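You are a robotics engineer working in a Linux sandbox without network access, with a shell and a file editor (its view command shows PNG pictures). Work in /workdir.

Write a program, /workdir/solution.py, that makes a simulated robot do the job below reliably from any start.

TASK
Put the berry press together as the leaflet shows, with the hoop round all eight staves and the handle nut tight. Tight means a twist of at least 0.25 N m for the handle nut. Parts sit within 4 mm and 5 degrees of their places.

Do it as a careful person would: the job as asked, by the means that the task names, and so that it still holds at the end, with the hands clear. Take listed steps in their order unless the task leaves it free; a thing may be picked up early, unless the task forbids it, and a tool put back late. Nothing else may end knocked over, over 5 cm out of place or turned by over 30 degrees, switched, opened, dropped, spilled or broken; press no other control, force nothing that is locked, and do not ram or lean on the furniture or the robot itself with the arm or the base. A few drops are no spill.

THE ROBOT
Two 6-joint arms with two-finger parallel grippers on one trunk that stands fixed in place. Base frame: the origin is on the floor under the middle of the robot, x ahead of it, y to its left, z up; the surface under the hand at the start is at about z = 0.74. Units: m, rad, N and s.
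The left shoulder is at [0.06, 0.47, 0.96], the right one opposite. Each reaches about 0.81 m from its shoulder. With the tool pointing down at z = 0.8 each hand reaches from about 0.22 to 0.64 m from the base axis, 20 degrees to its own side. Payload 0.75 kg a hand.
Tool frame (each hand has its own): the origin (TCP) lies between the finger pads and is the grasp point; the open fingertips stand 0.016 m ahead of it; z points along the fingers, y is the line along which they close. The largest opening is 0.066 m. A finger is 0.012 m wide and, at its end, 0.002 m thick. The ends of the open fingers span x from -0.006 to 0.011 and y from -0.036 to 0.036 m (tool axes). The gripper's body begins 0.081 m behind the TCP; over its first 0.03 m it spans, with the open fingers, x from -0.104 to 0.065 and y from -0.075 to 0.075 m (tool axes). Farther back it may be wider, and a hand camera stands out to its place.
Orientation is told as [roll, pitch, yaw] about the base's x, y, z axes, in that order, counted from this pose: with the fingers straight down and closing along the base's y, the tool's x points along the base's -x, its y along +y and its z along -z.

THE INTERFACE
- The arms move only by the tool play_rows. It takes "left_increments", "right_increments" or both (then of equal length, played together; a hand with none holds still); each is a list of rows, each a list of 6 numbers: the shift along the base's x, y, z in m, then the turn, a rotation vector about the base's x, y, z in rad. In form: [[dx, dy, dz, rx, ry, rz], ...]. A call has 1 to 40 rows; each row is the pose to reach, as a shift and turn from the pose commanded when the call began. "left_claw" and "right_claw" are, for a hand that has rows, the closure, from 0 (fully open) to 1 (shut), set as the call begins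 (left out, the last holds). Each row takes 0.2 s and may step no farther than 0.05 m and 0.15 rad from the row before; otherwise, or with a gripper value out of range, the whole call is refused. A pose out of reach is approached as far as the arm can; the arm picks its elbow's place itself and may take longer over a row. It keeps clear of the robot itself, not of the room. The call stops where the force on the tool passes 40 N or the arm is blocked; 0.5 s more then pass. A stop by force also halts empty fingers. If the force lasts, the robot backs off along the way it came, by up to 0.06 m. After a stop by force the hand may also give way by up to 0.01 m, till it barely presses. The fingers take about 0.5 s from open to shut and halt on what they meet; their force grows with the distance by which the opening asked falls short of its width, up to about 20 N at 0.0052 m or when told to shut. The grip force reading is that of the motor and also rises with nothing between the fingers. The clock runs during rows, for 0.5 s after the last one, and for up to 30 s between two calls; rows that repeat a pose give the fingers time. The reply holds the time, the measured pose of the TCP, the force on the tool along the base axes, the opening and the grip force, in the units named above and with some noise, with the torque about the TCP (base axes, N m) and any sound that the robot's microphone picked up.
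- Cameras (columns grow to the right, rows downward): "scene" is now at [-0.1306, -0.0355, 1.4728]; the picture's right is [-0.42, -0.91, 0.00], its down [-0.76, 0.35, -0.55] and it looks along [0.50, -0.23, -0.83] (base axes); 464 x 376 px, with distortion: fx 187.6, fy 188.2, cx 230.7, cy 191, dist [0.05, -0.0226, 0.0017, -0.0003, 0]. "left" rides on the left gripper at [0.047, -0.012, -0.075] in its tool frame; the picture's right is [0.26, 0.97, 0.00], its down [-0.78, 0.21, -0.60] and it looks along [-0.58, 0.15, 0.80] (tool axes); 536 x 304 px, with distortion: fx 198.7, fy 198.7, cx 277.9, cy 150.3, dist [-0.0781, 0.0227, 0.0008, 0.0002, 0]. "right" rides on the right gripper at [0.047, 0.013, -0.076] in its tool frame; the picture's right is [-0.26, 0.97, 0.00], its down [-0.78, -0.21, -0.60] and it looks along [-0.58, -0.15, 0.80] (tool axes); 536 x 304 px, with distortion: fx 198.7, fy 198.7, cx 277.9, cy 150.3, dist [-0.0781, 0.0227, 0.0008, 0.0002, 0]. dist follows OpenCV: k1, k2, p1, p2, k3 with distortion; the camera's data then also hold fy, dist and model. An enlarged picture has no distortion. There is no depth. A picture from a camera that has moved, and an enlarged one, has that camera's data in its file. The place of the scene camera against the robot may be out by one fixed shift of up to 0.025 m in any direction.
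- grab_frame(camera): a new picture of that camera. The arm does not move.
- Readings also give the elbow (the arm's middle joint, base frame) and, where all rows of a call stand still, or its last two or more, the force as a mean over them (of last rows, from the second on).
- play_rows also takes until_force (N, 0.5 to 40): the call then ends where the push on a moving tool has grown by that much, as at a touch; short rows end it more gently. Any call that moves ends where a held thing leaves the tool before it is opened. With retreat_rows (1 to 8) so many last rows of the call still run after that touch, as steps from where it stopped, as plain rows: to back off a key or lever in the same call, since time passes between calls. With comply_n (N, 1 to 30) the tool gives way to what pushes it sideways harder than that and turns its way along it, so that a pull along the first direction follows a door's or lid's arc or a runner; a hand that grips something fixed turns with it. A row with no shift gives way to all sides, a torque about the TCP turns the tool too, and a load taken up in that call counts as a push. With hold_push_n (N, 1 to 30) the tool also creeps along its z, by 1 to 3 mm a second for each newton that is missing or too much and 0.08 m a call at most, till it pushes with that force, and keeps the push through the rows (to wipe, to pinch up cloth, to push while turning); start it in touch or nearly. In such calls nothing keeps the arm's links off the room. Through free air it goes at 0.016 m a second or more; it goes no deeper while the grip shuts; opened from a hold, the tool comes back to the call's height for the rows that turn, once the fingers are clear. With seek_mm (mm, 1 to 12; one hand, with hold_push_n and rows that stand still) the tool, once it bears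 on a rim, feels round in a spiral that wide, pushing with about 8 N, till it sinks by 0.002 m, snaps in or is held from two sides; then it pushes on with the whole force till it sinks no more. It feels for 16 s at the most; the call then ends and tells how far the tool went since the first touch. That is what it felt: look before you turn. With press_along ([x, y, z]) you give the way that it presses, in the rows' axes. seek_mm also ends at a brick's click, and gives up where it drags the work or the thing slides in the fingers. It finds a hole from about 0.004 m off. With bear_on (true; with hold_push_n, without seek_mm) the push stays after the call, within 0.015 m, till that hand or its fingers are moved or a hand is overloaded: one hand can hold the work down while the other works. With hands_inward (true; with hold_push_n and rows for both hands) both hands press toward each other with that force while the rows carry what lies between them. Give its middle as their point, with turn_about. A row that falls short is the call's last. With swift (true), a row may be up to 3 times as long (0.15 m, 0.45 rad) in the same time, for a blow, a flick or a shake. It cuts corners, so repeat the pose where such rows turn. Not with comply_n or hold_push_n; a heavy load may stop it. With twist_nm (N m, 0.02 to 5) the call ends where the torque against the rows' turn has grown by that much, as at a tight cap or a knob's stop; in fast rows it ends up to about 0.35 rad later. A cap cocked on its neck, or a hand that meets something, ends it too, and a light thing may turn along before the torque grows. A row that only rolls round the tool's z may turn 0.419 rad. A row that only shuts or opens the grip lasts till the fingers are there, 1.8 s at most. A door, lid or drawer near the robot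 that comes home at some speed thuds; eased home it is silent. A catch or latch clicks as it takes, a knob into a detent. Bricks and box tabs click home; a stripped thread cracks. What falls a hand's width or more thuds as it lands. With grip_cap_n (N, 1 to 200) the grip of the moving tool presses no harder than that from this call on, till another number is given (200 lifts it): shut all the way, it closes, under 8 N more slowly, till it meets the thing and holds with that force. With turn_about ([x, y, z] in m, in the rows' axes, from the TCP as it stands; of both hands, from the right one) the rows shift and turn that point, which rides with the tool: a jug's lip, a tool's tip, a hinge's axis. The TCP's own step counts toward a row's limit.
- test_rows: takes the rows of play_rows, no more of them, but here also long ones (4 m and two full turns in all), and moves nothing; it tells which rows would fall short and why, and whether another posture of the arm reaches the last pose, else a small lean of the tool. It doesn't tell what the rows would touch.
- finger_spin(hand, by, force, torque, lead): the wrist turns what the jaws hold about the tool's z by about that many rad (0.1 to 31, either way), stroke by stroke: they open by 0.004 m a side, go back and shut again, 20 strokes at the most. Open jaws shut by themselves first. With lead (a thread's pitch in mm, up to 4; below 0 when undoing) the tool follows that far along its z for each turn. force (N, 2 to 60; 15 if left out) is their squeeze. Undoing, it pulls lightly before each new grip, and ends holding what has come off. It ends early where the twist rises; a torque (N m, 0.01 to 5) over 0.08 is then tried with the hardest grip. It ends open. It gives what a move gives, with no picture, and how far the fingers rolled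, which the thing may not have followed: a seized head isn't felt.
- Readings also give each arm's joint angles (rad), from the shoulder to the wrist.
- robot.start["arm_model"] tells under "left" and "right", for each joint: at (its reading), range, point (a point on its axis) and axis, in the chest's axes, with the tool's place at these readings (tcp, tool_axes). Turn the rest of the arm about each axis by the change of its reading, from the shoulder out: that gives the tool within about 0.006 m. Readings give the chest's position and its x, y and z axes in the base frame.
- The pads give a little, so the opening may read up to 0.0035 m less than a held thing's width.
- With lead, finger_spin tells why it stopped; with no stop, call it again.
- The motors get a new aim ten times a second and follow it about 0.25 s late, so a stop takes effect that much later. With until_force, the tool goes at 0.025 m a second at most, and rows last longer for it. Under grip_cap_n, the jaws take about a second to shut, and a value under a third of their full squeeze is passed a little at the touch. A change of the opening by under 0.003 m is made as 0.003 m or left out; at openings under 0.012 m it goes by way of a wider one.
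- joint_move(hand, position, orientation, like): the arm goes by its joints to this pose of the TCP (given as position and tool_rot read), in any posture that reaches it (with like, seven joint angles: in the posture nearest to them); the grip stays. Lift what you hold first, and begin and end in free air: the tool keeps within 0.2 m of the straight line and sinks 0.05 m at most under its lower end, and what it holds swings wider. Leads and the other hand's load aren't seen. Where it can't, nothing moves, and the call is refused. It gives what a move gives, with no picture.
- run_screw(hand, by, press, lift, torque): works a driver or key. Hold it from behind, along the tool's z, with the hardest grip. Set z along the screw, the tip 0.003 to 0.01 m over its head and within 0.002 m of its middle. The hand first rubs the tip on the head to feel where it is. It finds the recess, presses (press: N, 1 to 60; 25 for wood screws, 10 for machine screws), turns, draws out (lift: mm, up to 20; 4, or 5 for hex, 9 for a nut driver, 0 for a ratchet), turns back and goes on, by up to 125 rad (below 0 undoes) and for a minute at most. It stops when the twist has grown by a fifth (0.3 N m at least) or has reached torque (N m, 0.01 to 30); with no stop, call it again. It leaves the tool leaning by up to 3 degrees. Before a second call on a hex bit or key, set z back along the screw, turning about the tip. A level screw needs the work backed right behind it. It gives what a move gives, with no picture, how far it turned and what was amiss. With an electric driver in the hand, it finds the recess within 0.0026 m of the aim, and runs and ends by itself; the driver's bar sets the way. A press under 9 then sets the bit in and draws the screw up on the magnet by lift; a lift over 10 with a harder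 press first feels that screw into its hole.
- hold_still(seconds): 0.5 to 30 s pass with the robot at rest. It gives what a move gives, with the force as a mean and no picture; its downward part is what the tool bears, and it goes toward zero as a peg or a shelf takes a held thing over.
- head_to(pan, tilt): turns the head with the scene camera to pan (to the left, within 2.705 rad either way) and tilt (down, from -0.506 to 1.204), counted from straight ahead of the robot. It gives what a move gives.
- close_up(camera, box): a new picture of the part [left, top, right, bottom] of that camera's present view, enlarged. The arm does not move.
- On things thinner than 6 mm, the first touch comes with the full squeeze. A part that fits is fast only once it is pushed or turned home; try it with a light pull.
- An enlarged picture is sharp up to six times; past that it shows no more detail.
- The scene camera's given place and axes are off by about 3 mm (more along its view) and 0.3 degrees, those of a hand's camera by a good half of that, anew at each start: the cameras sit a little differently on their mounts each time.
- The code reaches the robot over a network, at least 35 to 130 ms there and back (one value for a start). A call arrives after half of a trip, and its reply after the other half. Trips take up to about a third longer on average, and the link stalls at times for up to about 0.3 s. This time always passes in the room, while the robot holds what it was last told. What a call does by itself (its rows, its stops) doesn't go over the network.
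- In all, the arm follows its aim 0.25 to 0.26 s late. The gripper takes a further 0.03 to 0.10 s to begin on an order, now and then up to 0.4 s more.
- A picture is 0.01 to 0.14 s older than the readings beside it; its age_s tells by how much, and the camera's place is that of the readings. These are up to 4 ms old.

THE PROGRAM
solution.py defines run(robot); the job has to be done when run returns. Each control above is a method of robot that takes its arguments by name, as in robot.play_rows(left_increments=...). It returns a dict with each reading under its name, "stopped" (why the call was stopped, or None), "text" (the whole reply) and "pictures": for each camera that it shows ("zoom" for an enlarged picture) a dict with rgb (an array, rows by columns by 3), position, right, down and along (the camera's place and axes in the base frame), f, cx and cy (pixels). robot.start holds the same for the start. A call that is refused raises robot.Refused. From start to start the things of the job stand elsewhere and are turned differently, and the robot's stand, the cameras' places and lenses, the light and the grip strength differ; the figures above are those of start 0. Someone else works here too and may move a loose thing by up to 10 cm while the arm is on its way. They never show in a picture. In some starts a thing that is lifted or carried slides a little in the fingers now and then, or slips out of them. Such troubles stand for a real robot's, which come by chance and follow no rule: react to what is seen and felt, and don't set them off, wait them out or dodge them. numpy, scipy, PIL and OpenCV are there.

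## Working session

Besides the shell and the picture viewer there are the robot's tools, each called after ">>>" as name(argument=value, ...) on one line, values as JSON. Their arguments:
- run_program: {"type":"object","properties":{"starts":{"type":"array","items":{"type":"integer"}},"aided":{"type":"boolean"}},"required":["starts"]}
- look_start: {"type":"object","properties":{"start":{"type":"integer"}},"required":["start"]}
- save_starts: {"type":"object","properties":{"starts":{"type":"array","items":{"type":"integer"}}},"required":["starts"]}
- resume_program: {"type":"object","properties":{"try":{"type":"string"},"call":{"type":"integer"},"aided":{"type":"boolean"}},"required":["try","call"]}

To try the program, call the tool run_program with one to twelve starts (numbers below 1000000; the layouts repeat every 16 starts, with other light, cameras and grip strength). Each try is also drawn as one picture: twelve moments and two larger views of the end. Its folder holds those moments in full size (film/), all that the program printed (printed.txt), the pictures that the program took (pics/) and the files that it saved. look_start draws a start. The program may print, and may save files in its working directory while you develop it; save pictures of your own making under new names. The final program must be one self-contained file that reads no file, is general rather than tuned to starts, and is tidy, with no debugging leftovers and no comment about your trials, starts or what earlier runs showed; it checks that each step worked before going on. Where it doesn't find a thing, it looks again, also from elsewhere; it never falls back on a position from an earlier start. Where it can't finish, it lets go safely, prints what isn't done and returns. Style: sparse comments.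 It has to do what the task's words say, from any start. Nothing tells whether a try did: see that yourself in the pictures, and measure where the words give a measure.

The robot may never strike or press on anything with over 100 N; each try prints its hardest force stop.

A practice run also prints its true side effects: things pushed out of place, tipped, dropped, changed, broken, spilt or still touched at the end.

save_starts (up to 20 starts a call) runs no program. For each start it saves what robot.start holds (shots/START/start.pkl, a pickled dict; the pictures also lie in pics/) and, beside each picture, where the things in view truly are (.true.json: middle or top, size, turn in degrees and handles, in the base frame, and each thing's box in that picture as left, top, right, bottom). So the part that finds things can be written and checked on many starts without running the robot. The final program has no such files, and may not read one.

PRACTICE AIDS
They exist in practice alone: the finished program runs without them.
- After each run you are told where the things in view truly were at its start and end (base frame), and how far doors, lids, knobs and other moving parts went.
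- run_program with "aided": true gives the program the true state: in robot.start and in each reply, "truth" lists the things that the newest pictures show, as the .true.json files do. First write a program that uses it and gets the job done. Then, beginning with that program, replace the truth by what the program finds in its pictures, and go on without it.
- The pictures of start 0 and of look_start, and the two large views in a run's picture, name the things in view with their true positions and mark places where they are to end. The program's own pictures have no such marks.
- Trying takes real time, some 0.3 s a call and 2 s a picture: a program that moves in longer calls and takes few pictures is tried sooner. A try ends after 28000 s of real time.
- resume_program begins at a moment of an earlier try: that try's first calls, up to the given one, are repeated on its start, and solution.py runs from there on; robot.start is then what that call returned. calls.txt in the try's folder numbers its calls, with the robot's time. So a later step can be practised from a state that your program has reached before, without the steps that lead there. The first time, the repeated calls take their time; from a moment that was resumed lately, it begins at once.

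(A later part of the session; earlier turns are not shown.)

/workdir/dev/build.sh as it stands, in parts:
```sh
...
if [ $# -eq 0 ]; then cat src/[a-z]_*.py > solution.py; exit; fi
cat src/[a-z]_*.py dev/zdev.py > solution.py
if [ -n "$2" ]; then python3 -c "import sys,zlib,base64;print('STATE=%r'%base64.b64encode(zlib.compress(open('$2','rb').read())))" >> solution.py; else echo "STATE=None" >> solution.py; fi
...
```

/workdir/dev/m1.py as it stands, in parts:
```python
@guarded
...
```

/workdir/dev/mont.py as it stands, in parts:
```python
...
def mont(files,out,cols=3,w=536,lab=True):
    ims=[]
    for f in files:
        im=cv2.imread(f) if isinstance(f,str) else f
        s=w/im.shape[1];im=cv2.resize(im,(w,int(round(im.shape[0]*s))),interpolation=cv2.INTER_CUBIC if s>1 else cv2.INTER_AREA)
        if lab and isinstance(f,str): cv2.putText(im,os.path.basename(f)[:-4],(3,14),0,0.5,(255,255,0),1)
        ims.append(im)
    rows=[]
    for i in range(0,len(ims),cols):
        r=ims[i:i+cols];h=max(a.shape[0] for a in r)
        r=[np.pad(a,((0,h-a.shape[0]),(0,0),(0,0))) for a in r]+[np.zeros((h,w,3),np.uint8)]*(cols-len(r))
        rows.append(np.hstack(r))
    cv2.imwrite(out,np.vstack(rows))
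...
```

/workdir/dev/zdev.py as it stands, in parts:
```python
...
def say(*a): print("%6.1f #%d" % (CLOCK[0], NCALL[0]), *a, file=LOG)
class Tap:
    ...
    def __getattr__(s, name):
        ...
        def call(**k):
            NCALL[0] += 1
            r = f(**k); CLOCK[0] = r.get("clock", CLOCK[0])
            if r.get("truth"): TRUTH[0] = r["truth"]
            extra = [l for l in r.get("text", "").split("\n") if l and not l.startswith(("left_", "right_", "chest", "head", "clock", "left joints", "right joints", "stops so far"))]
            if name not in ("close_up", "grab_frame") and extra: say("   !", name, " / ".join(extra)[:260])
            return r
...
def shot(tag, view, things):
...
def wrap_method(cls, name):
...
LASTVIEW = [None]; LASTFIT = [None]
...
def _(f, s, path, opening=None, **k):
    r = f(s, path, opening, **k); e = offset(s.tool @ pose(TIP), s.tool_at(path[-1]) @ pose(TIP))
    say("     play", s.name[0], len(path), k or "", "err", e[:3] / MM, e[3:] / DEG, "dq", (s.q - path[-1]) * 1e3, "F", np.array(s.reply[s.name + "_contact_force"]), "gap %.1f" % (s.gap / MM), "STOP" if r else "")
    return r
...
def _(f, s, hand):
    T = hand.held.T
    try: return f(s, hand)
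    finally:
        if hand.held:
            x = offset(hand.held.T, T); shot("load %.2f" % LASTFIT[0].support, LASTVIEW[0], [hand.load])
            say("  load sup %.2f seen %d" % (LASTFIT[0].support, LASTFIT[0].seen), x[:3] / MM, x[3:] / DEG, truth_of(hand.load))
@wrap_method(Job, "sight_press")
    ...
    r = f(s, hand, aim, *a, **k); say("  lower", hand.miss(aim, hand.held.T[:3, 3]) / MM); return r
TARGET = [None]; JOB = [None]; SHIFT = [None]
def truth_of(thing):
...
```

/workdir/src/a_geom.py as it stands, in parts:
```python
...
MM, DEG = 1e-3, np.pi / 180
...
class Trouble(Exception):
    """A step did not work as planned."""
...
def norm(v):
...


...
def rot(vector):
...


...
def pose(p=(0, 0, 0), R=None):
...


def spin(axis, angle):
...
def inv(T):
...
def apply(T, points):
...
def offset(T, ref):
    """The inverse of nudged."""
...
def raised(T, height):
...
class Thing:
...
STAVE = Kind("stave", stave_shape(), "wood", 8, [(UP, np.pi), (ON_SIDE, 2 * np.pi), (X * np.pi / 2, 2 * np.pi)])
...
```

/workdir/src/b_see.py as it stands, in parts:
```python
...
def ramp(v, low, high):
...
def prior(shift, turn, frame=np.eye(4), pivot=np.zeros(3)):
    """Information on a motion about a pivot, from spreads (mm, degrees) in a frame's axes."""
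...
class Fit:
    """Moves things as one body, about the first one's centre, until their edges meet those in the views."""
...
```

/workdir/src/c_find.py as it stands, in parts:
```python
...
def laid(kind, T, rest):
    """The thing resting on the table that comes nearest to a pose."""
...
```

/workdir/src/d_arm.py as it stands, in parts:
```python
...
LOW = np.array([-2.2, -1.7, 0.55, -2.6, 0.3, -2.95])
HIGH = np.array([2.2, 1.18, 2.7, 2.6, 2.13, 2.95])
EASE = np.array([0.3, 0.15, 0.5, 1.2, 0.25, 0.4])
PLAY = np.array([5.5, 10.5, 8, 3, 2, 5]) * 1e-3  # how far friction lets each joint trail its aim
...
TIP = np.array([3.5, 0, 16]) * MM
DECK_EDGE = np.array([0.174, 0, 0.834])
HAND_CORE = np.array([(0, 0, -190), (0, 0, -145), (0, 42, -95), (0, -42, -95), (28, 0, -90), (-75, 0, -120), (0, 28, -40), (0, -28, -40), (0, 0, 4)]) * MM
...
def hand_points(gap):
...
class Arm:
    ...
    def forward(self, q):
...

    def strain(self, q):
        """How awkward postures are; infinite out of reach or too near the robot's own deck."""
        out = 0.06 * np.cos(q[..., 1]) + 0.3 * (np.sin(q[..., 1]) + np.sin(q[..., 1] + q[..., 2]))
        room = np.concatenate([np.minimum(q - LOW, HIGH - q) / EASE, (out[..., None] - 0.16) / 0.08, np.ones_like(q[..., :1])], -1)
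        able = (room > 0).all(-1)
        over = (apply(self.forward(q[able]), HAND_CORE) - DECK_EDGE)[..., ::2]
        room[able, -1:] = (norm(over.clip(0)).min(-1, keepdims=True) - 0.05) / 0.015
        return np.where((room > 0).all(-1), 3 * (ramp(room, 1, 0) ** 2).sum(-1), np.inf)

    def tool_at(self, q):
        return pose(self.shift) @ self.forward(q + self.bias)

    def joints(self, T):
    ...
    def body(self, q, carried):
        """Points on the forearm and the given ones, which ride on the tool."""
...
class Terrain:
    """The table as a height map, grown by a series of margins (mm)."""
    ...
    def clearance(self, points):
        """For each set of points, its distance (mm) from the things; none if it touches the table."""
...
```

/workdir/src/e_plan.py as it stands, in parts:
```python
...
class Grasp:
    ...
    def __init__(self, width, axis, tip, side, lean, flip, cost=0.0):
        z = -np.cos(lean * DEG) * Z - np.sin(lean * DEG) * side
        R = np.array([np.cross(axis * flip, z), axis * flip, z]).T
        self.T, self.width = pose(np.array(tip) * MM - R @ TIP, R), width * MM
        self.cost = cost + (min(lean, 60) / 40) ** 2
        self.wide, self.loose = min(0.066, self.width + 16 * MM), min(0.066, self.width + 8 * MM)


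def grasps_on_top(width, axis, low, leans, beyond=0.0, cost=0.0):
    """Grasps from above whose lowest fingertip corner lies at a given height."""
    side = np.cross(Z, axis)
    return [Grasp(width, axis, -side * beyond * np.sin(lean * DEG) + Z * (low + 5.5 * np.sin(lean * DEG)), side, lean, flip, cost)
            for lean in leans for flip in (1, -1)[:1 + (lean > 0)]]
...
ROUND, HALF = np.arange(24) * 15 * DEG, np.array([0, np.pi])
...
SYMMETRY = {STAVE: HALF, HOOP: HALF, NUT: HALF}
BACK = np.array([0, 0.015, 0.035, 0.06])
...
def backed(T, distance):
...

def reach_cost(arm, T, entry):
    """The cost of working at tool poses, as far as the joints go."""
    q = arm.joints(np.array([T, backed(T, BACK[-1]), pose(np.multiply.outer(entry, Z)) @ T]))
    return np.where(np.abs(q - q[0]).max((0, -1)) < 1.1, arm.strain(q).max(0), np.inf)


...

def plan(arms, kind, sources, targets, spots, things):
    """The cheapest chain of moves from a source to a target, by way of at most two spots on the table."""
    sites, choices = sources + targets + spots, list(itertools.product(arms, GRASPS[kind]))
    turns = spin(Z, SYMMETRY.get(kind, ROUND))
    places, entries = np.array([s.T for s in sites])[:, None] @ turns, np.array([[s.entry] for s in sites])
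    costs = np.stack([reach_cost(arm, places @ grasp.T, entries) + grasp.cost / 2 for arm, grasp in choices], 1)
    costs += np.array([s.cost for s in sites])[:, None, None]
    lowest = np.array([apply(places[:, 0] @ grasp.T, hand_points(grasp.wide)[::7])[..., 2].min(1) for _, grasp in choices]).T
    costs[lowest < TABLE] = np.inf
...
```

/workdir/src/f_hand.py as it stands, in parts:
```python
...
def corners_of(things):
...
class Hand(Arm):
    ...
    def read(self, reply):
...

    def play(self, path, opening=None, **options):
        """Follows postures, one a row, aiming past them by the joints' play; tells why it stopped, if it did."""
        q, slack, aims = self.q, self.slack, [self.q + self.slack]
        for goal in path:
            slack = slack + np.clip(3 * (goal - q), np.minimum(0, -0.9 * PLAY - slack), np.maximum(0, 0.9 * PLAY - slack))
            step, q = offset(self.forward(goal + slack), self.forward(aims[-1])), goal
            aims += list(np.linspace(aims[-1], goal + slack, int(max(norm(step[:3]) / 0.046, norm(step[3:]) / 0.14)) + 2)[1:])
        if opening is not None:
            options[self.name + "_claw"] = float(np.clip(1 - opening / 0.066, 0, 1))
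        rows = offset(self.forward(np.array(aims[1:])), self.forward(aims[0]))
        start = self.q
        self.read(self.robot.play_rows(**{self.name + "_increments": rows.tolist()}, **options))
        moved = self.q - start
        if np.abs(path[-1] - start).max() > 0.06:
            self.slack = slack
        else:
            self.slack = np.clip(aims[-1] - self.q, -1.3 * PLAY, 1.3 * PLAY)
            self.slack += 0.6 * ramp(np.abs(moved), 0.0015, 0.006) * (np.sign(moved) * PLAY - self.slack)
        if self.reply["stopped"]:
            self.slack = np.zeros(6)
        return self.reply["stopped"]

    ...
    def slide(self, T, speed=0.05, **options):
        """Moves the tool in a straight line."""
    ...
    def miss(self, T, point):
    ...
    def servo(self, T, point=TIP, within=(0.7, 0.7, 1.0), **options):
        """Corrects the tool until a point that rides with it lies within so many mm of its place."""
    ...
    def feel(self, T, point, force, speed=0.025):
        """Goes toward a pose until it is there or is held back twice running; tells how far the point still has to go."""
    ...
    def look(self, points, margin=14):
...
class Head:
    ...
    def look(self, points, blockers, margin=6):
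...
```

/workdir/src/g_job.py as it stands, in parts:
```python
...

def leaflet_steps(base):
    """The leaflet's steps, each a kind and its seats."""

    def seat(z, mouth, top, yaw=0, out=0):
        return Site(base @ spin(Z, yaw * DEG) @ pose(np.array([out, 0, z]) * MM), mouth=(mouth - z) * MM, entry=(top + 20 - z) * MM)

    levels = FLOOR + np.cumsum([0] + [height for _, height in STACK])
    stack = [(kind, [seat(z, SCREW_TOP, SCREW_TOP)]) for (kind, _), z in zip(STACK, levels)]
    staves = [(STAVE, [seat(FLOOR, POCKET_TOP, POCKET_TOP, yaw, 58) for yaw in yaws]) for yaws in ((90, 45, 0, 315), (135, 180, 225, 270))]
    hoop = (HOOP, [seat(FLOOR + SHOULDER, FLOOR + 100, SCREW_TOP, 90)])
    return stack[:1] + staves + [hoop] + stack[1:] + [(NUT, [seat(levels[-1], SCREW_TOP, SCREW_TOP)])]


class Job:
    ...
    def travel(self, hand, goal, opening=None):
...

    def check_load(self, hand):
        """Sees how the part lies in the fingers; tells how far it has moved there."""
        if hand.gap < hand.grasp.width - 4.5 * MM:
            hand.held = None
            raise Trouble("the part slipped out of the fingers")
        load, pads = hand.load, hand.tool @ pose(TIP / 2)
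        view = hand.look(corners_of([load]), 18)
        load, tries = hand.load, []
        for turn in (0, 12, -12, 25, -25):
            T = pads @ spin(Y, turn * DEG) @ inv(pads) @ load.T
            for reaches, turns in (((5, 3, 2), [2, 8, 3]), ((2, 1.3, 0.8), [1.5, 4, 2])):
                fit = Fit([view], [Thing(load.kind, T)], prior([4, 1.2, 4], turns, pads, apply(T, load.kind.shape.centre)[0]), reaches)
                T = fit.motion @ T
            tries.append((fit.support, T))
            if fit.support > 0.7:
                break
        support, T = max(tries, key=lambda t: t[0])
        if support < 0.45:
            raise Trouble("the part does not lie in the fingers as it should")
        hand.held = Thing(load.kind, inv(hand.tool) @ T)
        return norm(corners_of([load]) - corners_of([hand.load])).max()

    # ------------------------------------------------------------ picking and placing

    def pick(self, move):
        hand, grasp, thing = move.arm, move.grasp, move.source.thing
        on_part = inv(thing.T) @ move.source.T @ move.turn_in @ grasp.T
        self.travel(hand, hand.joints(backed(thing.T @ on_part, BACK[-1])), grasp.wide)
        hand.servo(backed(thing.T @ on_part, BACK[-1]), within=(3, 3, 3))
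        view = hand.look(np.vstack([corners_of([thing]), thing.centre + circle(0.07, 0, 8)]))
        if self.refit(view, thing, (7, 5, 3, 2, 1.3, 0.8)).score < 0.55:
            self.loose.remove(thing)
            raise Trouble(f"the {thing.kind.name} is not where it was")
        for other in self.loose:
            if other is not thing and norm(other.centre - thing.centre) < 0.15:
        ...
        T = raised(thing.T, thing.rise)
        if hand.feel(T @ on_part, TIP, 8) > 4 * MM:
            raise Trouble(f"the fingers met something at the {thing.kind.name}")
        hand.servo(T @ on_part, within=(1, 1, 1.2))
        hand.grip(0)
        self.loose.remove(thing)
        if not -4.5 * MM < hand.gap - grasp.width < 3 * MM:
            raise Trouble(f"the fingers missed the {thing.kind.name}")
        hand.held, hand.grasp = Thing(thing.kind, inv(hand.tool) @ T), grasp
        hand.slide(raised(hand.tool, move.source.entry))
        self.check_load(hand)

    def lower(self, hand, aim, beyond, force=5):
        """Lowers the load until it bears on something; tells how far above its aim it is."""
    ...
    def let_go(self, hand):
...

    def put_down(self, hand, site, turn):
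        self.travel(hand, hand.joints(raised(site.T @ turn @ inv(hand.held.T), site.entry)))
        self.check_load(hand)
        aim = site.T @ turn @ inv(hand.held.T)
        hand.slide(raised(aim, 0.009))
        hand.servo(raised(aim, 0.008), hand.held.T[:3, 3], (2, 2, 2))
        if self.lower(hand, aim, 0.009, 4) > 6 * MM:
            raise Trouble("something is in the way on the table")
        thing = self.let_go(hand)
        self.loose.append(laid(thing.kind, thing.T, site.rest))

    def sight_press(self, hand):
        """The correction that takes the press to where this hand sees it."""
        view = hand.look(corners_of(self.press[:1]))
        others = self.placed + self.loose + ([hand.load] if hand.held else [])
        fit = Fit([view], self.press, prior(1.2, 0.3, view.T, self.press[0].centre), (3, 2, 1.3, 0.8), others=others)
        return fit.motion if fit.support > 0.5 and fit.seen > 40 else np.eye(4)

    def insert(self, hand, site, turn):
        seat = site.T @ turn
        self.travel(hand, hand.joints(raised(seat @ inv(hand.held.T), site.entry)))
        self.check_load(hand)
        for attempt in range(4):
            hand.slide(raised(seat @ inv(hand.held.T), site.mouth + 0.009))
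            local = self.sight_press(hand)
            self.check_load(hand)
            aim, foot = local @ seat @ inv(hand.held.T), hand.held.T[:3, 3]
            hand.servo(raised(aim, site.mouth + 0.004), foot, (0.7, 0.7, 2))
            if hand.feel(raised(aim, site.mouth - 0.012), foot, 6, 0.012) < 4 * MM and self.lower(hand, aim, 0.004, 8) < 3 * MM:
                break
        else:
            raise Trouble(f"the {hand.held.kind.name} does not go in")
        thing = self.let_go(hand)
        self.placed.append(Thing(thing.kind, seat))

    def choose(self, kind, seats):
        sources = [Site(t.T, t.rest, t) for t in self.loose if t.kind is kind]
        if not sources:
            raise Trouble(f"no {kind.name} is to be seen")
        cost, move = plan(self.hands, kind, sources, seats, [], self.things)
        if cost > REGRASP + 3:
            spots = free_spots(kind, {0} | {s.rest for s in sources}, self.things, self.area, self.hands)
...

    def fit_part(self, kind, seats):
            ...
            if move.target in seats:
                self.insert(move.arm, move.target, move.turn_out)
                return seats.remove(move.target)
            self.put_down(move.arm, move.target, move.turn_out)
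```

```bash
cd /workdir; cat > dev/ed.py <<'E'
def sub(f,a,b):
    f='/workdir/'+f;s=open(f).read();assert s.count(a)==1,(f,a,s.count(a));open(f,'w').write(s.replace(a,b))
def between(f,a,b,new):
    "replaces from the start of a up to (not including) b; b=None means the end"
    f='/workdir/'+f;s=open(f).read();assert s.count(a)==1,(f,a,s.count(a));i=s.index(a);j=len(s) if b is None else s.index(b,i+1);open(f,'w').write(s[:i]+new+s[j:])
E
python3 - <<'E'
import sys;sys.path.insert(0,'dev')
from ed import *
between('src/f_hand.py','    def play(','        moved = self.q - start','''    def play(self, path, opening=None, **options):
        """Follows postures, one a row, aiming past them by the joints' play; tells why it stopped, if it did."""
        start, slack, aims = self.q, self.slack, [self.q + self.slack]
        for before, goal in itertools.pairwise([start, *path]):
            slack = slack + np.clip(3 * (goal - before), np.minimum(0, -0.9 * PLAY - slack), np.maximum(0, 0.9 * PLAY - slack))
            for n in itertools.count(2):
                T = self.forward(between := np.linspace(aims[-1], goal + slack, n))
                if (norm(offset(T[1:], T[:-1]).reshape(-1, 2, 3)) < [0.048, 0.145]).all():
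                    break
            aims += list(between[1:])
        if len(aims) > 41 or np.min(path, axis=0)[2] < 0.33:
            raise Trouble(f"the {self.name} arm cannot reach there")
        if opening is not None:
            options[self.name + "_claw"] = float(np.clip(1 - opening / 0.066, 0, 1))
        rows = offset(self.forward(np.array(aims[1:])), self.forward(aims[0]))
        self.read(self.robot.play_rows(**{self.name + "_increments": rows.tolist()}, **options))
''')
between('src/g_job.py','    def check_load','    # ------------------------------------------------------------ picking','''    def check_load(self, hand):
        """Sees how the part lies in the fingers, allowing for a slip only where the picture demands it."""
        if hand.gap < hand.grasp.width - 4.5 * MM:
            hand.held = None
            raise Trouble("the part slipped out of the fingers")
        view = hand.look(corners_of([hand.load]), 18)
        load, pads = hand.load, hand.tool @ pose(TIP / 2)

        def fitted(T, *stages):
            for reaches, shift, turn in stages:
                fit = Fit([view], [Thing(load.kind, T)], prior(shift, turn, pads, apply(T, load.kind.shape.centre)[0]), reaches)
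                T = fit.motion @ T
            return fit.support, T

        support, T = fitted(load.T, ((2.5, 1.5, 1, 0.8), [1.2, 0.7, 1.2], [0.6, 0.5, 0.8]))
        for turn in (0, 8, -8, 18, -18, 30, -30):
            if support > (0.78 if turn else 0.88):
                break
            slipped = fitted(pads @ spin(Y, turn * DEG) @ inv(pads) @ load.T, ((6, 4, 2.5), [4, 1, 4], [1.5, 6, 2]), ((2, 1.3, 0.8), [3, 1, 3], [1, 3, 1.5]))
            if slipped[0] > support + 0.07:
                support, T = slipped
        hand.held.score = support
        if support < 0.45:
            raise Trouble("the part does not lie in the fingers as it should")
        hand.held.T = inv(hand.tool) @ T

''')
sub('src/g_job.py','''        hand.held, hand.grasp = Thing(thing.kind, inv(hand.tool) @ T), grasp
''','''        hand.held, hand.grasp = Thing(thing.kind, grasp.closed_on(inv(hand.tool) @ T @ move.turn_in)), grasp
''')
sub('src/g_job.py','on_part = inv(thing.T) @ move.source.T @ move.turn_in @ grasp.T','on_part = move.turn_in @ grasp.T')
sub('src/e_plan.py','''        self.wide, self.loose = min(0.066, self.width + 16 * MM), min(0.066, self.width + 8 * MM)
''','''        self.wide, self.loose = min(0.066, self.width + 16 * MM), min(0.066, self.width + 8 * MM)

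    def closed_on(self, T):
        """Where a part that stood at T, in the tool's frame, lies once the jaws have centred and squared it."""
        pads = T @ self.T
        return pose(pads[:3, 3] * [1, 0, 1], rot(np.cross(pads[:3, 1], Y)) @ pads[:3, :3]) @ inv(self.T)
''')
between('src/g_job.py','    def put_down','    def sight_press','''    def best_turn(self, hand, site):
        """The cost of bringing the load, as it lies in the fingers, to a site, and the pose to give it there."""
        places = site.T @ spin(Z, SYMMETRY.get(hand.held.kind, ROUND))
        tools = places @ inv(hand.held.T)
        costs = reach_cost(hand, tools, site.entry, 0.12)
        able = np.isfinite(costs)
        if able.any():
            costs[able] += room_cost(hand, tools[able], hand.grasp.loose, Terrain(self.things), 0.5)
        return costs.min(), places[costs.argmin()]

    def carry(self, hand, site):
        """Brings the load over a site; gives the pose it is to have there."""
        for _ in range(4):
            (cost, place), held = self.best_turn(hand, site), hand.held.T
            if not np.isfinite(cost):
                break
            self.travel(hand, hand.joints(raised(place @ inv(held), site.entry)))
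            self.check_load(hand)
            if norm(offset(hand.held.T, held)[3:]) < 4 * DEG:
                return place
        raise Trouble(f"the {hand.held.kind.name} cannot be set down as it is held")

    def put_down(self, hand, site):
        aim = self.carry(hand, site) @ inv(hand.held.T)
        hand.slide(raised(aim, 0.009))
        hand.servo(raised(aim, 0.007), hand.held.T[:3, 3], (2, 2, 2))
        if self.lower(hand, aim, 0.008, 5) > 6 * MM:
            raise Trouble("something is in the way on the table")
        thing = self.let_go(hand)
        self.loose.append(laid(thing.kind, thing.T, site.rest))

''')
between('src/g_job.py','    def insert','    def choose','''    def insert(self, hand, site):
        """Tries the load at the mouth of its seat, a little to one side each time it is held up, then lowers it home."""
        seat, kind = self.carry(hand, site), hand.held.kind
        for attempt, aside in enumerate(SEARCH.get(kind, ROUND_SEARCH)):
            hand.slide(raised(seat @ inv(hand.held.T), site.mouth + 0.008))
            if attempt % 4 == 0:
                local = self.sight_press(hand)
            self.check_load(hand)
            aim, foot = local @ seat @ pose(np.r_[aside, 0] * MM) @ inv(hand.held.T), hand.held.T[:3, 3]
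            hand.servo(raised(aim, site.mouth + 0.0035), foot, (0.7, 0.7, 1.8))
            if hand.feel(raised(aim, site.mouth - 0.013), foot, 6, 0.012) < 4.5 * MM:
                if self.lower(hand, local @ seat @ inv(hand.held.T), 0.005, 8) < 3.5 * MM:
                    break
        else:
            raise Trouble(f"the {kind.name} does not go in")
        self.let_go(hand)
        self.placed.append(Thing(kind, seat))

''')
sub('src/g_job.py','self.insert(move.arm, move.target, move.turn_out)','self.insert(move.arm, move.target)')
sub('src/g_job.py','self.put_down(move.arm, move.target, move.turn_out)','self.put_down(move.arm, move.target)')
sub('src/g_job.py','''

def leaflet_steps''','''ROUND_SEARCH = [(0, 0), (0, 0), (3, 0), (-3, 0), (0, 3), (0, -3), (4, 4), (-4, 4), (-4, -4), (4, -4)]
SEARCH = {STAVE: [(0, 0), (0, 2), (0, -2), (2, 0), (-2, 0), (0, 4), (0, -4), (2, 2), (-2, -2), (2, -2), (-2, 2), (0, 0)]}


def leaflet_steps''')
between('src/e_plan.py','def reach_cost','def plan','''def reach_cost(arm, T, entry, leeway=0.0):
    """The cost of working at tool poses, as far as the joints go."""
    q = arm.joints(np.array([T, backed(T, BACK[-1]), pose(np.multiply.outer(entry, Z)) @ T]))
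    return np.where(np.abs(q - q[0]).max((0, -1)) < 1.1 + leeway, arm.strain(q, leeway).max(0), np.inf)


def room_cost(arm, T, opening, terrain, least=2):
    """The same, as far as the things round about go."""
    clear = terrain.clearance(arm.body(arm.joints(backed(T[..., None, :, :], BACK)), hand_points(opening))).min(-1)
    return np.where(clear < least, np.inf, 5 * ramp(clear, 12, 2) ** 2)


''')
between('src/d_arm.py','    def strain','    def tool_at','''    def strain(self, q, leeway=0.0):
        """How awkward postures are; infinite out of reach or too near the robot's own deck."""
        out = 0.06 * np.cos(q[..., 1]) + 0.3 * (np.sin(q[..., 1]) + np.sin(q[..., 1] + q[..., 2]))
        room = np.concatenate([np.minimum(q - LOW, HIGH - q) / EASE, (out[..., None] - 0.16) / 0.08, np.ones_like(q[..., :1])], -1)
        able = (room > -leeway).all(-1)
        over = (apply(self.forward(q[able]), HAND_CORE) - DECK_EDGE)[..., ::2]
        room[able, -1:] = (norm(over.clip(0)).min(-1, keepdims=True) - 0.048) / 0.018
        return np.where((room > -leeway).all(-1), 3 * ((1 - room).clip(0) ** 2).sum(-1), np.inf)

''')
sub('dev/zdev.py','''            x = offset(hand.held.T, T); shot("load %.2f" % LASTFIT[0].support, LASTVIEW[0], [hand.load])
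            say("  load sup %.2f seen %d" % (LASTFIT[0].support, LASTFIT[0].seen), x[:3] / MM''','''            x = offset(hand.held.T, T); shot("load %.2f" % hand.held.score, LASTVIEW[0], [hand.load])
            say("  load sup %.2f seen %d" % (hand.held.score, LASTFIT[0].seen), x[:3] / MM''')
sub('dev/zdev.py','''"dq", (s.q - path[-1]) * 1e3, ''','''"q %.2f %.2f" % (s.q[2], s.q[4]), ''')
sub('dev/zdev.py','''"stops so far"))]''','''"stops so far")) and "changed by as much" not in l]''')
sub('dev/zdev.py','''TARGET = [None];''','''@wrap_method(Hand, "feel")
def _(f, s, T, point, *a, **k):
    r = f(s, T, point, *a, **k); say("  feel left %.1f" % (r / MM), s.miss(T, point) / MM); return r
TARGET = [None];''')
E
grep -n "mont" dev/mont.py | head -2; sed -i 's/if lab and isinstance(f,str)/if lab and isinstance(f,str) and not f.endswith(".jpg")/' dev/mont.py; dev/build.sh m1.py; grep -B3 -A12 "Traceback" runs/012_start7/log.txt | cut -c1-200 | head -8
```

```text
2:def mont(files,out,cols=3,w=536,lab=True):
16:    mont(sys.argv[3:],'/workdir/pics/m.png',int(sys.argv[1]),int(sys.argv[2]))
 328.4 #217      play r 1  err [-1.1  1.1 -0.6] [-0.3  0.6  0.6] dq [  2.5   7.8 -12.    0.9  11.1 -13.2] F [-6.1 -4.8 -3.4] gap 4.8 
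 328.4 #218   press sup 0.86 seen 132 [ 0.5 -0.4 -0.4] [-0.1 -0.1 -0. ]
 328.4 #219   load sup 0.77 seen 51 [-38.5  -2.3 -27.7] [  0.9 -31.6   1.7] truth [-3.7  4.9  4.6]
 328.4 #220 Traceback (most recent call last):
  File "solution.py", line 1446, in run
    try: body(Tap(robot))
         ~~~~^^^^^^^^^^^^
  File "solution.py", line 1459, in run
```

>>> run_program(starts=[5,7,14], aided=true)

```text
start 5: the program ran to its end; ended at 577 s after 418 calls; force stops 0; side effects: berry hoop is still touched; picture: runs/013_start5/film.png
truly, at the start (base frame, m): screw sleeve middle [0.363, 0.148, 0.775], turned 88.0 degrees; oak pressing disc middle [0.332, -0.416, 0.754], turned 88.0 degrees; spacer block middle [0.29, -0.038, 0.749], turned 175.0 degrees; spacer block middle [0.321, 0.24, 0.749], turned -127.0 degrees; thrust head middle [0.448, -0.663, 0.748], turned 172.0 degrees; brass ring middle [0.374, -0.59, 0.744], turned -76.0 degrees; basket stave middle [0.341, 0.052, 0.79], turned -178.0 degrees; basket stave middle [0.449, 0.231, 0.79], turned 46.0 degrees; basket stave middle [0.605, 0.205, 0.79], turned -102.0 degrees; basket stave middle [0.424, -0.107, 0.79], turned 162.0 degrees; basket stave middle [0.37, -0.035, 0.79], turned -113.0 degrees; basket stave middle [0.565, 0.01, 0.79], turned -129.0 degrees; basket stave middle [0.564, -0.165, 0.79], turned -72.0 degrees; basket stave middle [0.555, -0.211, 0.79], turned 93.0 degrees; iron hoop middle [0.535, -0.415, 0.748], turned 80.0 degrees; handle nut middle [0.287, -0.165, 0.752], turned 66.0 degrees
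truly, at the end (base frame, m): screw sleeve middle [0.446, -0.249, 0.811], turned 133.0 degrees; oak pressing disc middle [0.332, -0.416, 0.754], turned 88.0 degrees; spacer block middle [0.29, -0.038, 0.749], turned 175.0 degrees; spacer block middle [0.321, 0.24, 0.749], turned -127.0 degrees; thrust head middle [0.448, -0.663, 0.748], turned 172.0 degrees; brass ring middle [0.374, -0.59, 0.744], turned -76.0 degrees; basket stave middle [0.488, -0.29, 0.827], turned 135.0 degrees; basket stave middle [0.446, -0.304, 0.826], turned 90.0 degrees; basket stave middle [0.404, -0.209, 0.826], turned 135.0 degrees; basket stave middle [0.503, -0.25, 0.826], turned 180.0 degrees; basket stave middle [0.445, -0.192, 0.826], turned -90.0 degrees; basket stave middle [0.387, -0.25, 0.826], turned -180.0 degrees; basket stave middle [0.486, -0.209, 0.826], turned 45.0 degrees; basket stave middle [0.404, -0.291, 0.826], turned 45.0 degrees; iron hoop middle [0.465, -0.324, 0.95], turned 78.0 degrees; handle nut middle [0.287, -0.165, 0.752], turned 66.0 degrees
EXC Trouble('the right arm fell short')

start 7: the program ran to its end; ended at 474 s after 365 calls; force stops 0; side effects: berry stave is still touched; picture: runs/013_start7/film.png
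truly, at the start (base frame, m): screw sleeve middle [0.295, 0.046, 0.775], turned -158.0 degrees; oak pressing disc middle [0.373, -0.412, 0.754], turned 80.0 degrees; spacer block middle [0.299, -0.108, 0.749], turned 102.0 degrees; spacer block middle [0.284, 0.226, 0.749], turned 148.0 degrees; thrust head middle [0.354, -0.534, 0.748], turned -87.0 degrees; brass ring middle [0.308, -0.598, 0.744], turned -97.0 degrees; basket stave middle [0.615, -0.086, 0.79], turned -80.0 degrees; basket stave middle [0.329, -0.046, 0.79], turned -68.0 degrees; basket stave middle [0.417, -0.072, 0.79], turned 86.0 degrees; basket stave middle [0.6, 0.195, 0.79], turned -25.0 degrees; basket stave middle [0.298, 0.116, 0.79], turned 134.0 degrees; basket stave middle [0.6, -0.185, 0.79], turned -131.0 degrees; basket stave middle [0.615, -0.271, 0.79], turned 38.0 degrees; basket stave middle [0.482, -0.341, 0.79], turned 173.0 degrees; iron hoop middle [0.532, -0.487, 0.748], turned -97.0 degrees; handle nut middle [0.328, -0.262, 0.752], turned 93.0 degrees
truly, at the end (base frame, m): screw sleeve middle [0.446, -0.2, 0.811], turned -103.0 degrees; oak pressing disc middle [0.373, -0.412, 0.754], turned 80.0 degrees; spacer block middle [0.299, -0.108, 0.749], turned 102.0 degrees; spacer block middle [0.284, 0.226, 0.749], turned 148.0 degrees; thrust head middle [0.354, -0.534, 0.748], turned -87.0 degrees; brass ring middle [0.308, -0.598, 0.744], turned -97.0 degrees; basket stave middle [0.454, -0.261, 0.846], turned -87.0 degrees; basket stave middle [0.486, -0.159, 0.826], turned -135.0 degrees; basket stave middle [0.445, -0.142, 0.826], turned 90.0 degrees; basket stave middle [0.6, 0.195, 0.79], turned -25.0 degrees; basket stave middle [0.503, -0.2, 0.826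], turned 180.0 degrees; basket stave middle [0.6, -0.185, 0.79], turned -131.0 degrees; basket stave middle [0.387, -0.2, 0.826], turned 0.0 degrees; basket stave middle [0.486, -0.241, 0.826], turned 135.0 degrees; iron hoop middle [0.532, -0.487, 0.748], turned -97.0 degrees; handle nut middle [0.328, -0.262, 0.752], turned 93.0 degrees
EXC Trouble('the stave does not go in')

start 14: the program ran to its end; ended at 250 s after 155 calls; force stops 0; side effects: berry sleeve is still touched; picture: runs/013_start14/film.png
truly, at the start (base frame, m): screw sleeve middle [0.356, 0.203, 0.775], turned 70.0 degrees; oak pressing disc middle [0.277, -0.364, 0.754], turned 86.0 degrees; spacer block middle [0.285, 0.103, 0.749], turned 50.0 degrees; spacer block middle [0.561, 0.009, 0.749], turned -128.0 degrees; thrust head middle [0.302, -0.585, 0.748], turned 135.0 degrees; brass ring middle [0.458, -0.598, 0.744], turned -81.0 degrees; basket stave middle [0.618, -0.181, 0.79], turned 173.0 degrees; basket stave middle [0.601, -0.115, 0.79], turned 89.0 degrees; basket stave middle [0.691, 0.163, 0.79], turned -26.0 degrees; basket stave middle [0.37, 0.297, 0.79], turned -114.0 degrees; basket stave middle [0.435, 0.345, 0.79], turned 3.0 degrees; basket stave middle [0.556, -0.076, 0.79], turned -84.0 degrees; basket stave middle [0.324, -0.024, 0.79], turned -10.0 degrees; basket stave middle [0.531, 0.337, 0.746], turned -117.0 degrees; iron hoop middle [0.433, -0.36, 0.748], turned -93.0 degrees; handle nut middle [0.597, -0.296, 0.752], turned 21.0 degrees
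truly, at the end (base frame, m): screw sleeve middle [0.444, -0.152, 0.991], turned -57.0 degrees; oak pressing disc middle [0.277, -0.364, 0.754], turned 86.0 degrees; spacer block middle [0.285, 0.103, 0.749], turned 50.0 degrees; spacer block middle [0.561, 0.009, 0.749], turned -128.0 degrees; thrust head middle [0.302, -0.585, 0.748], turned 135.0 degrees; brass ring middle [0.458, -0.598, 0.744], turned -81.0 degrees; basket stave middle [0.618, -0.181, 0.79], turned 173.0 degrees; basket stave middle [0.601, -0.115, 0.79], turned 89.0 degrees; basket stave middle [0.691, 0.163, 0.79], turned -26.0 degrees; basket stave middle [0.37, 0.297, 0.79], turned -114.0 degrees; basket stave middle [0.435, 0.345, 0.79], turned 3.0 degrees; basket stave middle [0.556, -0.076, 0.79], turned -84.0 degrees; basket stave middle [0.324, -0.024, 0.79], turned -10.0 degrees; basket stave middle [0.531, 0.337, 0.746], turned -117.0 degrees; iron hoop middle [0.433, -0.36, 0.748], turned -93.0 degrees; handle nut middle [0.597, -0.296, 0.752], turned 21.0 degrees
EXC Trouble('the left arm cannot reach there')
```

```bash
cd /workdir; cat > dev/lg.sh <<'E'
#!/bin/bash
# lg.sh RUN FROM TO [pattern to drop]: log lines by call number
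awk -v a=$2 -v b=$3 '{n=$2; sub("#","",n)} n+0>=a && n+0<=b' /workdir/runs/$1/log.txt | grep -vE "${4:-zzzz}" | sed -E "s/^ *[0-9.]+ //; s/\{'until_force': ([0-9]+)\}/uf\1/; s/ +/ /g; s/\[ /[/g" | cut -c1-${W:-150}
E
chmod +x dev/lg.sh; for s in 5 7; do echo == $s;  dev/lg.sh 013_start$s 60 999 "play|refit|load|cal |CHECK|found" | awk '/feel|lower|press/{printf "%s; ", $0; next} {print "\n"$0}' | sed -E 's/#[0-9]+ (feel|lower|press)/\1/g; s/press sup ([0-9.]+) seen ([0-9]+) (\[[^]]*\]) \[[^]]*\]/P\2\3/g; s/feel left ([-0-9.]+) \[[^]]*\]/f\1/g' | grep -v '^$'; done; dev/lg.sh 013_start5 395 420; 
```

```text
== 5
#66 BASE [424.1 -252.7 740. ] -0.24199680178185445 true shift [-18.8 -3.3 0. ]
#66 PICK sleeve right at [344.6 145.2 775. ] rest 0 w 34 tilt 44>44 to [424.1 -252.7 776. ] real 186
f-2.2; P0[0. 0. 0.]; f0.8; f6.1; lower [2.4 2.1 1.1]; 
#95 PICK stave right at [403.8 -110. 790. ] rest 0 w 6 tilt 24>24 to [482.1 -253. 776. ] real 235
f-0.4; P199[0.1 -0. 0.2]; f1.7; f4.6; lower [2. 1.5 -0.5]; 
#128 PICK stave right at [322.6 48.6 790. ] rest 0 w 6 tilt 24>24 to [465. -293.9 776. ] real 285
f1.3; P182[-1. 0.1 0.2]; f2.2; f4.2; lower [3.8 0.9 -0.9]; 
#158 PICK stave right at [349.9 -37. 790. ] rest 0 w 6 tilt 24>24 to [424.4 -194.7 776. ] real 330
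f-2.0; P150[-0.2 0.1 0.2]; f3.2; f3.8; lower [2.3 0.9 -1.3]; 
#190 PICK stave right at [545.1 -168.2 790. ] rest 0 w 6 tilt 12>12 to [465.3 -211.9 776. ] real 383
f1.3; P138[-0. 0. -0.2]; f12.3; f-1.5; f6.2; lower [1.6 -0.4 1.1]; 
#235 PICK stave right at [547.2 6.4 790. ] rest 0 w 34 tilt 34>34 to [366.1 -252.5 776. ] real 459
f1.4; P142[-0.3 -0.1 -0.4]; f1.5; f5.6; lower [3.9 1.4 0.4]; 
#266 PICK stave right at [536.1 -214.3 790. ] rest 0 w 6 tilt 12>12 to [382.9 -293.6 776. ] real 510
f1.3; P99[-0.4 0.4 -0.1]; f-0.4; f5.5; lower [1. -0.1 0.5]; 
#292 PICK stave left at [431.7 228.5 790. ] rest 0 w 6 tilt 0>0 to [320. 20. 740.] real 555
f0.6; f7.7; lower [2.2 -1.1 -0. ]; 
#319 PICK stave right at [322. 19.1 790. ] rest 0 w 6 tilt 24>24 to [423.9 -310.7 776. ] real 596
f-0.0; P75[-0.5 0.1 0.1]; f0.8; f7.2; lower [0.3 0.4 2.2]; 
#348 PICK stave left at [586.9 201.1 790. ] rest 0 w 6 tilt 24>24 to [320. 20. 740.] real 653
f-0.3; f8.6; lower [-0.7 0.2 0.6]; 
#369 PICK stave right at [319.4 20. 790. ] rest 0 w 6 tilt 24>24 to [383.3 -211.6 776. ] real 691
f1.3; P74[-0.5 0.1 -0.6]; f0.9; f5.9; lower [0.3 -0. 0.9]; 
#399 PICK hoop right at [515.4 -418.6 748. ] rest 0 w 12 tilt 15>15 to [424.1 -252.7 859.5] real 738
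f3.6; 
#418 TROUBLE the right arm fell short
#418 Traceback (most recent call last):
#418 END real 769
== 7
#77 BASE [444.7 -187.5 740. ] 0.5713729385722084 true shift [1.1 12. 0. ]
#77 PICK sleeve right at [295.3 58.4 775. ] rest 0 w 34 tilt 34>34 to [444.7 -187.5 776. ] real 205
f-0.0; P22[-0.2 -1.1 -0.4]; f-1.3; f7.1; lower [-0.5 0.3 2.1]; 
#103 PICK stave right at [484. -328.8 790. ] rest 0 w 6 tilt 24>24 to [486.2 -228.1 776. ] real 257
f0.9; P191[-0.3 -0.8 0.2]; f-0.5; f4.9; lower [0. -0.5 -0.1]; 
#132 PICK stave right at [330. -33.4 790. ] rest 0 w 6 tilt 24>24 to [485.3 -146.1 776. ] real 305
f3.0; P149[-0.1 -0.1 -0.2]; f1.7; f4.8; lower [2.8 1.1 0.3]; 
#163 PICK stave right at [414.8 -60.7 790. ] rest 0 w 6 tilt 24>24 to [444.2 -129.5 776. ] real 355
f0.3; P128[-0.4 -0.5 -0.2]; f0.5; f4.0; lower [2.6 0.9 -0.6]; 
#193 PICK stave right at [294.8 126.8 790. ] rest 0 w 6 tilt 24>24 to [502.7 -186.9 776. ] real 403
f1.4; P86[-0.3 -0.1 -0.7]; f-1.4; f3.2; lower [-0.4 0.4 -1.8]; 
#224 PICK stave right at [617.3 -259.1 790. ] rest 0 w 34 tilt 24>24 to [386.7 -188.1 776. ] real 456
f1.3; P152[0.2 -0.3 -0.2]; f0.4; f7.2; lower [-0.9 0.5 2.2]; 
#252 PICK stave right at [615.9 -73.6 790. ] rest 0 w 6 tilt 34>34 to [445.3 -245.5 776. ] real 507
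f0.1; P53[0.1 0.1 0.1]; f15.9; f16.5; f19.4; f16.6; P39[0.1 0.3 0.1]; f16.9; f12.9; f11.5; f11.3; P16[-0.1 0.2 -0.1]; f11.6; f10.8; f10.6; f10.0; 
#365 TROUBLE the stave does not go in
#365 Traceback (most recent call last):
#365 END real 689
#395 play r 3 uf8 err [1.4 1.1 6.1] [0.4 -0.2 -0.1] q 2.05 0.50 F [1.1 1.1 1. ] gap 5.1 STOP
#396 play r 2 uf8 err [0.4 0.5 6.4] [0.1 0.2 -0.3] q 2.04 0.52 F [-3.7 -1.8 -2. ] gap 5.1 STOP
#397 play r 2 uf8 err [0.7 0. 5.9] [-0. 0.3 0.1] q 2.04 0.52 F [1.8 1.3 0.6] gap 5.1 STOP
#397 feel left 5.9 [0.3 -0. 5.9]
#397 lower [0.3 -0. 0.9]
#398 play r 3 err [-0.2 -1.1 -0.2] [-0.3 0.1 0.1] q 2.04 0.52 F [-0.5 -1.2 -0.8] gap 14.0 
#399 play r 6 err [0. 0.1 -0.7] [-0.2 0.5 -0. ] q 2.05 0.69 F [5.9 4.1 -1.6] gap 14.0 
#399 CHECKPOINT stave
#399 PICK hoop right at [515.4 -418.6 748. ] rest 0 w 12 tilt 15>15 to [424.1 -252.7 859.5] real 738
#400 play r 27 err [-3.3 2.3 -1.8] [-1.3 1.7 -0. ] q 1.58 1.03 F [1.8 -0.4 3.6] gap 28.1 
#401 play r 1 err [-1. 0.5 -1.9] [-0.1 0.4 0. ] q 1.59 1.02 F [6.9 -0.6 -1. ] gap 28.1 
#402 refit hoop [512.7 -417.6 748. ] score 0.82 shown 0.41 [-2.8 1. ] rise 1.9 yaw 0.1
#403 play r 4 err [1.2 1.3 -0.3] [0. 0.1 -0.1] q 1.61 0.94 F [3.4 -0.6 3.6] gap 28.1 
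#404 play r 1 err [-1.6 0.8 -2.8] [0.3 0.2 0. ] q 1.62 0.93 F [9.3 -2.2 -2. ] gap 28.1 
#405 play r 1 err [-1.6 -1.2 -2.2] [-0.1 0.3 0.1] q 1.62 0.93 F [-1.7 -0.5 -5.2] gap 28.1 
#406 play r 1 err [-0. -0.2 0.6] [0.2 0. -0.4] q 1.62 0.94 F [0.3 -0.6 -4.4] gap 28.1 
#407 refit hoop [512.6 -417.7 748. ] score 0.88 shown 0.40 [-0. -0.1] rise 1.7 yaw 0.0
#408 play r 6 uf8 err [0.6 -2.6 17.7] [-0. -0.2 -0.2] q 1.62 0.92 F [3.8 -1. -4. ] gap 28.1 STOP
#409 play r 4 uf8 err [1.3 0.6 4.1] [0.2 -0.4 0.6] q 1.62 0.89 F [1.4 -0.5 3.5] gap 28.1 
#409 feel left 3.6 [1.3 0.6 4.1]
#410 play r 1 err [-0.9 0.9 -0.9] [-0.1 0.4 0.2] q 1.62 0.89 F [-2.3 -0.6 3.1] gap 28.1 
#411 play r 1 err [-0.6 0.7 -0.9] [-0.2 0.3 0.2] q 1.62 0.88 F [1.5 -1. -0.4] gap 28.1 
#412 play r 1 err [0.9 -0.7 -0.6] [0.1 -0.2 -0.2] q 1.62 0.88 F [5. -0.7 -2.7] gap 28.1 
#413 play r 1 err [0.3 -0.9 -0.9] [0.1 -0.1 -0.2] q 1.62 0.88 F [9.5 -1.6 -5.2] gap 28.1 
#414 play r 1 err [-1. -0.6 -1. ] [0. 0.2 -0. ] q 1.62 0.88 F [9.4 -1.5 -6.3] gap 28.1 
#415 play r 3 err [-0.9 0. 0.4] [0.1 -0. -0.2] q 1.63 0.88 F [2.3 -1.5 -0.3] gap 11.7 
#416 play r 4 err [-4.5 0.6 -6.6] [-0.3 1.2 0.4] q 1.62 0.95 F [-0.4 -0.6 -9.6] gap 11.7 
#417 load sup 0.88 seen 115 [-3.2 -0.3 10. ] [0.1 -6.8 0.1] truth [-3.9 0.3 1.7]
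#418 play r 16 err [18.5 -3.3 42.8] [2.1 -5.9 -2.1] q 1.62 1.30 F [7.2 -5.7 38.1] gap 12.5 
#418 TROUBLE the right arm fell short
#418 Traceback (most recent call last):
#418 END real 769
```

```bash
cd /workdir; dev/lg.sh 013_start14 66 156 "refit" | head -50; dev/lg.sh 013_start14 148 156
```

```text
#66 cal right sup 0.89 [0.2 -0.9 -0.6] [0. -0.1 0.4] bias [1.2 0.1 -0. -2.6 -1. -3.8] shift [7.6 14.5 0.2] mount [-1. -1.8 -1.4]
#66 BASE [453.9 -134.1 740. ] 0.6537997293162954 true shift [10.4 15.4 0. ]
#66 CHECKPOINT bearings
#66 PICK sleeve left at [366.4 218.4 775. ] rest 0 w 34 tilt 54>54 to [453.9 -134.1 776. ] real 184
#67 play r 22 err [-1.5 -1. 7.2] [0.8 2.2 0.4] q 1.60 1.93 F [6.9 0.9 5.3] gap 65.9 
#68 play l 22 err [-2.5 5.6 -4. ] [0.2 1.1 0.1] q 1.47 1.57 F [1.7 -2.5 2.2] gap 50.0 
#69 play l 1 err [-0. -0.3 -0.8] [-0.1 0. -0. ] q 1.45 1.59 F [-2.7 9.1 2.8] gap 50.0 
#71 play l 4 err [0.8 0.3 -1. ] [0.3 0.3 -0. ] q 1.65 1.41 F [2.1 -10. -5.5] gap 50.0 
#73 play l 5 uf8 err [0.5 -1.1 3. ] [-0.5 -0.2 0.2] q 1.70 1.34 F [2.2 -6.2 -1.2] gap 50.0 
#73 feel left 2.1 [0.5 -1.1 3. ]
#74 play l 1 err [1. 1.4 0.2] [-0.3 -0.2 -0.3] q 1.72 1.33 F [0.7 -2.1 3.1] gap 50.0 
#75 play l 1 err [0.5 0.9 -0.6] [0.3 0.3 -0.1] q 1.71 1.34 F [-3.1 9.1 3.3] gap 50.0 
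#76 play l 1 err [-0.3 0.4 -0.3] [0.3 -0. 0.2] q 1.70 1.34 F [-2.2 5.7 1.5] gap 50.0 
#77 play l 3 err [0.2 -1.2 0.5] [-0.2 -0.1 0.1] q 1.70 1.34 F [-1.4 6.4 1.1] gap 31.8 
#78 play l 4 err [-0.8 1.3 -3.1] [0.2 0.1 0. ] q 1.71 1.38 F [4.9 -8.1 -7.1] gap 31.8 
#79 load sup 0.96 seen 126 [1.5 0.1 0.4] [-0.1 0. -0.2] truth [-4.1 -0.4 2.4]
#80 play l 22 err [4.4 -3.6 6.1] [1.1 0.7 0.9] q 1.61 1.89 F [-0.3 -0.4 -6.8] gap 31.8 
#81 play l 21 err [-3.3 -0.4 -16.7] [2.8 1.6 -0.3] q 0.59 0.85 F [-13. 18.5 -2.6] gap 31.8 
#82 load sup 0.99 seen 126 [-0.3 0.1 -0.2] [-0. -0.1 -0.1] truth [-1.2 0.8 2.7]
#83 play l 1 err [2.2 -1.2 -11.6] [0.6 0.6 0.2] q 0.68 0.75 F [15.3 -21.5 0.7] gap 31.8 
#84 press sup 0.92 seen 177 [0.1 0.3 0.2] [0. 0. 0.1]
#85 load sup 0.96 seen 126 [-0. -0.1 -0. ] [0. -0. 0.1] truth [-2. 0.7 3.1]
#86 play l 1 err [2.2 -0.5 2.5] [-0.6 -0.2 -0. ] q 0.71 0.72 F [14.1 -19. 1.4] gap 31.8 
#87 play l 1 err [1.7 0.6 0.6] [0. 0. -0.] q 0.71 0.73 F [14.7 -18.2 0.4] gap 31.8 
#88 play l 1 err [0.9 2. -2.2] [0.2 0.2 0.2] q 0.73 0.72 F [16.1 -19.7 1.3] gap 31.8 
#89 play l 1 err [-0.7 -0. 1.5] [-0. -0.1 0.2] q 0.72 0.72 F [-5.9 8.2 -3.5] gap 31.8 
#90 play l 1 err [-1.3 -0.7 3.6] [-0.3 -0.1 -0. ] q 0.72 0.73 F [-10.4 11.1 -3.4] gap 31.8 
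#91 play l 9 uf6 err [-1.3 -1. 17.6] [-0.3 -0.2 -0.1] q 0.73 0.72 F [0.4 -2. -1.2] gap 31.8 STOP
#92 play l 8 uf6 err [-2.3 -0.8 13. ] [-0.1 -0.2 -0.4] q 0.74 0.71 F [-3.6 5.3 -2.9] gap 31.8 STOP
#93 play l 6 uf6 err [-0.5 1.4 9. ] [0.4 0.3 0.1] q 0.75 0.71 F [-5.8 7.2 -4.3] gap 31.8 STOP
#94 play l 4 uf6 err [-0.5 2. 4.6] [0.6 0.3 -0. ] q 0.76 0.71 F [-2.9 3.2 -3.1] gap 31.8 STOP
#95 play l 3 uf6 err [-0.8 1.4 1.1] [0.5 0.1 -0.2] q 0.77 0.69 F [3.2 -2.6 -1. ] gap 31.8 STOP
#95 feel left 1.1 [-0.9 1.8 1.1]
#96 play l 30 uf8 err [-0.8 2. 164.9] [0.7 0. -0.2] q 0.78 0.68 F [0.7 -0.7 -1.3] gap 31.8 STOP
#97 play l 30 uf8 err [-1.1 2.2 164.9] [0.6 0.2 -0.2] q 0.79 0.68 F [0.7 -2.4 0. ] gap 31.8 STOP
#98 play l 30 uf8 err [-0.6 2.5 136.3] [0.5 -0.1 0.1] q 0.87 0.60 F [-5.9 5.9 -6. ] gap 31.8 STOP
#99 play l 28 uf8 err [-0.9 3.3 136.9] [1.1 0.4 -0.1] q 0.85 0.62 F [-7.7 6.8 -5.7] gap 31.8 STOP
#100 play l 28 uf8 err [-0.7 3.2 137.1] [1.1 0.4 -0.2] q 0.85 0.63 F [5.7 -6. 1.1] gap 31.8 STOP
#100 feel left 137.1 [-1.1 4.3 137. ]
#100 lower [-1.1 4.3 132. ]
#101 play l 6 err [0.5 -0.1 1.5] [0.3 -0.2 -0.2] q 0.68 0.76 F [-11.7 15. -4.6] gap 31.8 
#102 load sup 0.88 seen 123 [0.9 -0.4 2.5] [0.2 0.7 0.5] truth [-2. 1. 2.2]
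#103 play l 1 err [-0.3 -1.5 0.6] [-0.1 0.1 0. ] q 0.70 0.75 F [7.9 -10.1 2.1] gap 31.8 
#104 play l 1 err [-0.8 -1. -3.6] [0.2 0.5 0.1] q 0.70 0.75 F [10.6 -14.7 1.6] gap 31.8 
#105 play l 1 err [0.3 -0.3 -6.5] [0.4 -0.1 -0.2] q 0.71 0.74 F [14. -20. 2.3] gap 31.8 
#106 play l 1 err [0.9 0.1 -2.1] [0.1 -0.1 -0.1] q 0.71 0.75 F [0.3 -0.6 -5.7] gap 31.8 
#107 play l 1 err [1.9 0.6 0.1] [0.1 -0. 0.3] q 0.70 0.75 F [5.9 -6.9 -3.3] gap 31.8 
#108 play l 7 uf6 err [1.3 0.8 14.3] [-0.1 0.3 0.5] q 0.72 0.74 F [-1.8 2.1 -0.8] gap 31.8 STOP
#109 play l 6 uf6 err [1.2 1.5 11.3] [0.4 -0.1 0.1] q 0.72 0.74 F [-5.1 6.5 -4.1] gap 31.8 STOP
#110 play l 5 uf6 err [0.7 1. 9.7] [0.4 -0.1 -0. ] q 0.73 0.74 F [2.9 -2.9 -0.2] gap 31.8 STOP
#148 play l 8 uf6 err [1. -0.4 15.2] [-0.2 -0.1 0. ] q 0.62 0.86 F [-2.3 3. -2. ] gap 31.6 STOP
#149 play l 7 uf6 err [1.4 0.1 11.2] [0.1 0.1 0.2] q 0.63 0.85 F [11. -14.8 3.1] gap 31.6 STOP
#150 play l 5 uf6 err [0.1 -0.1 3.8] [0.3 0.3 -0.2] q 0.65 0.84 F [-1.3 2.9 -1.8] gap 31.6 STOP
#151 play l 2 uf6 err [0.7 0. 5.4] [0.2 0. -0.1] q 0.65 0.83 F [-0.2 1. -0.7] gap 31.6 STOP
#152 play l 3 uf6 err [0.7 0.1 5.2] [0.2 0. -0.1] q 0.65 0.83 F [7.2 -8.1 3. ] gap 31.6 STOP
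#152 feel left 5.2 [0.6 0.3 5.2]
#153 play l 2 err [-1.5 0.1 0.4] [-0.2 -0.1 0.1] q 0.58 0.88 F [-13.1 18.3 -5.2] gap 31.6 
#154 press sup 0.92 seen 184 [0.1 0.2 -0.2] [0. -0. 0.1]
#155 load sup 0.97 seen 118 [2.4 0.2 2.9] [-0.1 3.1 -0.2] truth [-2.2 1.3 2.7]
#155 TROUBLE the left arm cannot reach there
#155 Traceback (most recent call last):
#155 END real 352
```

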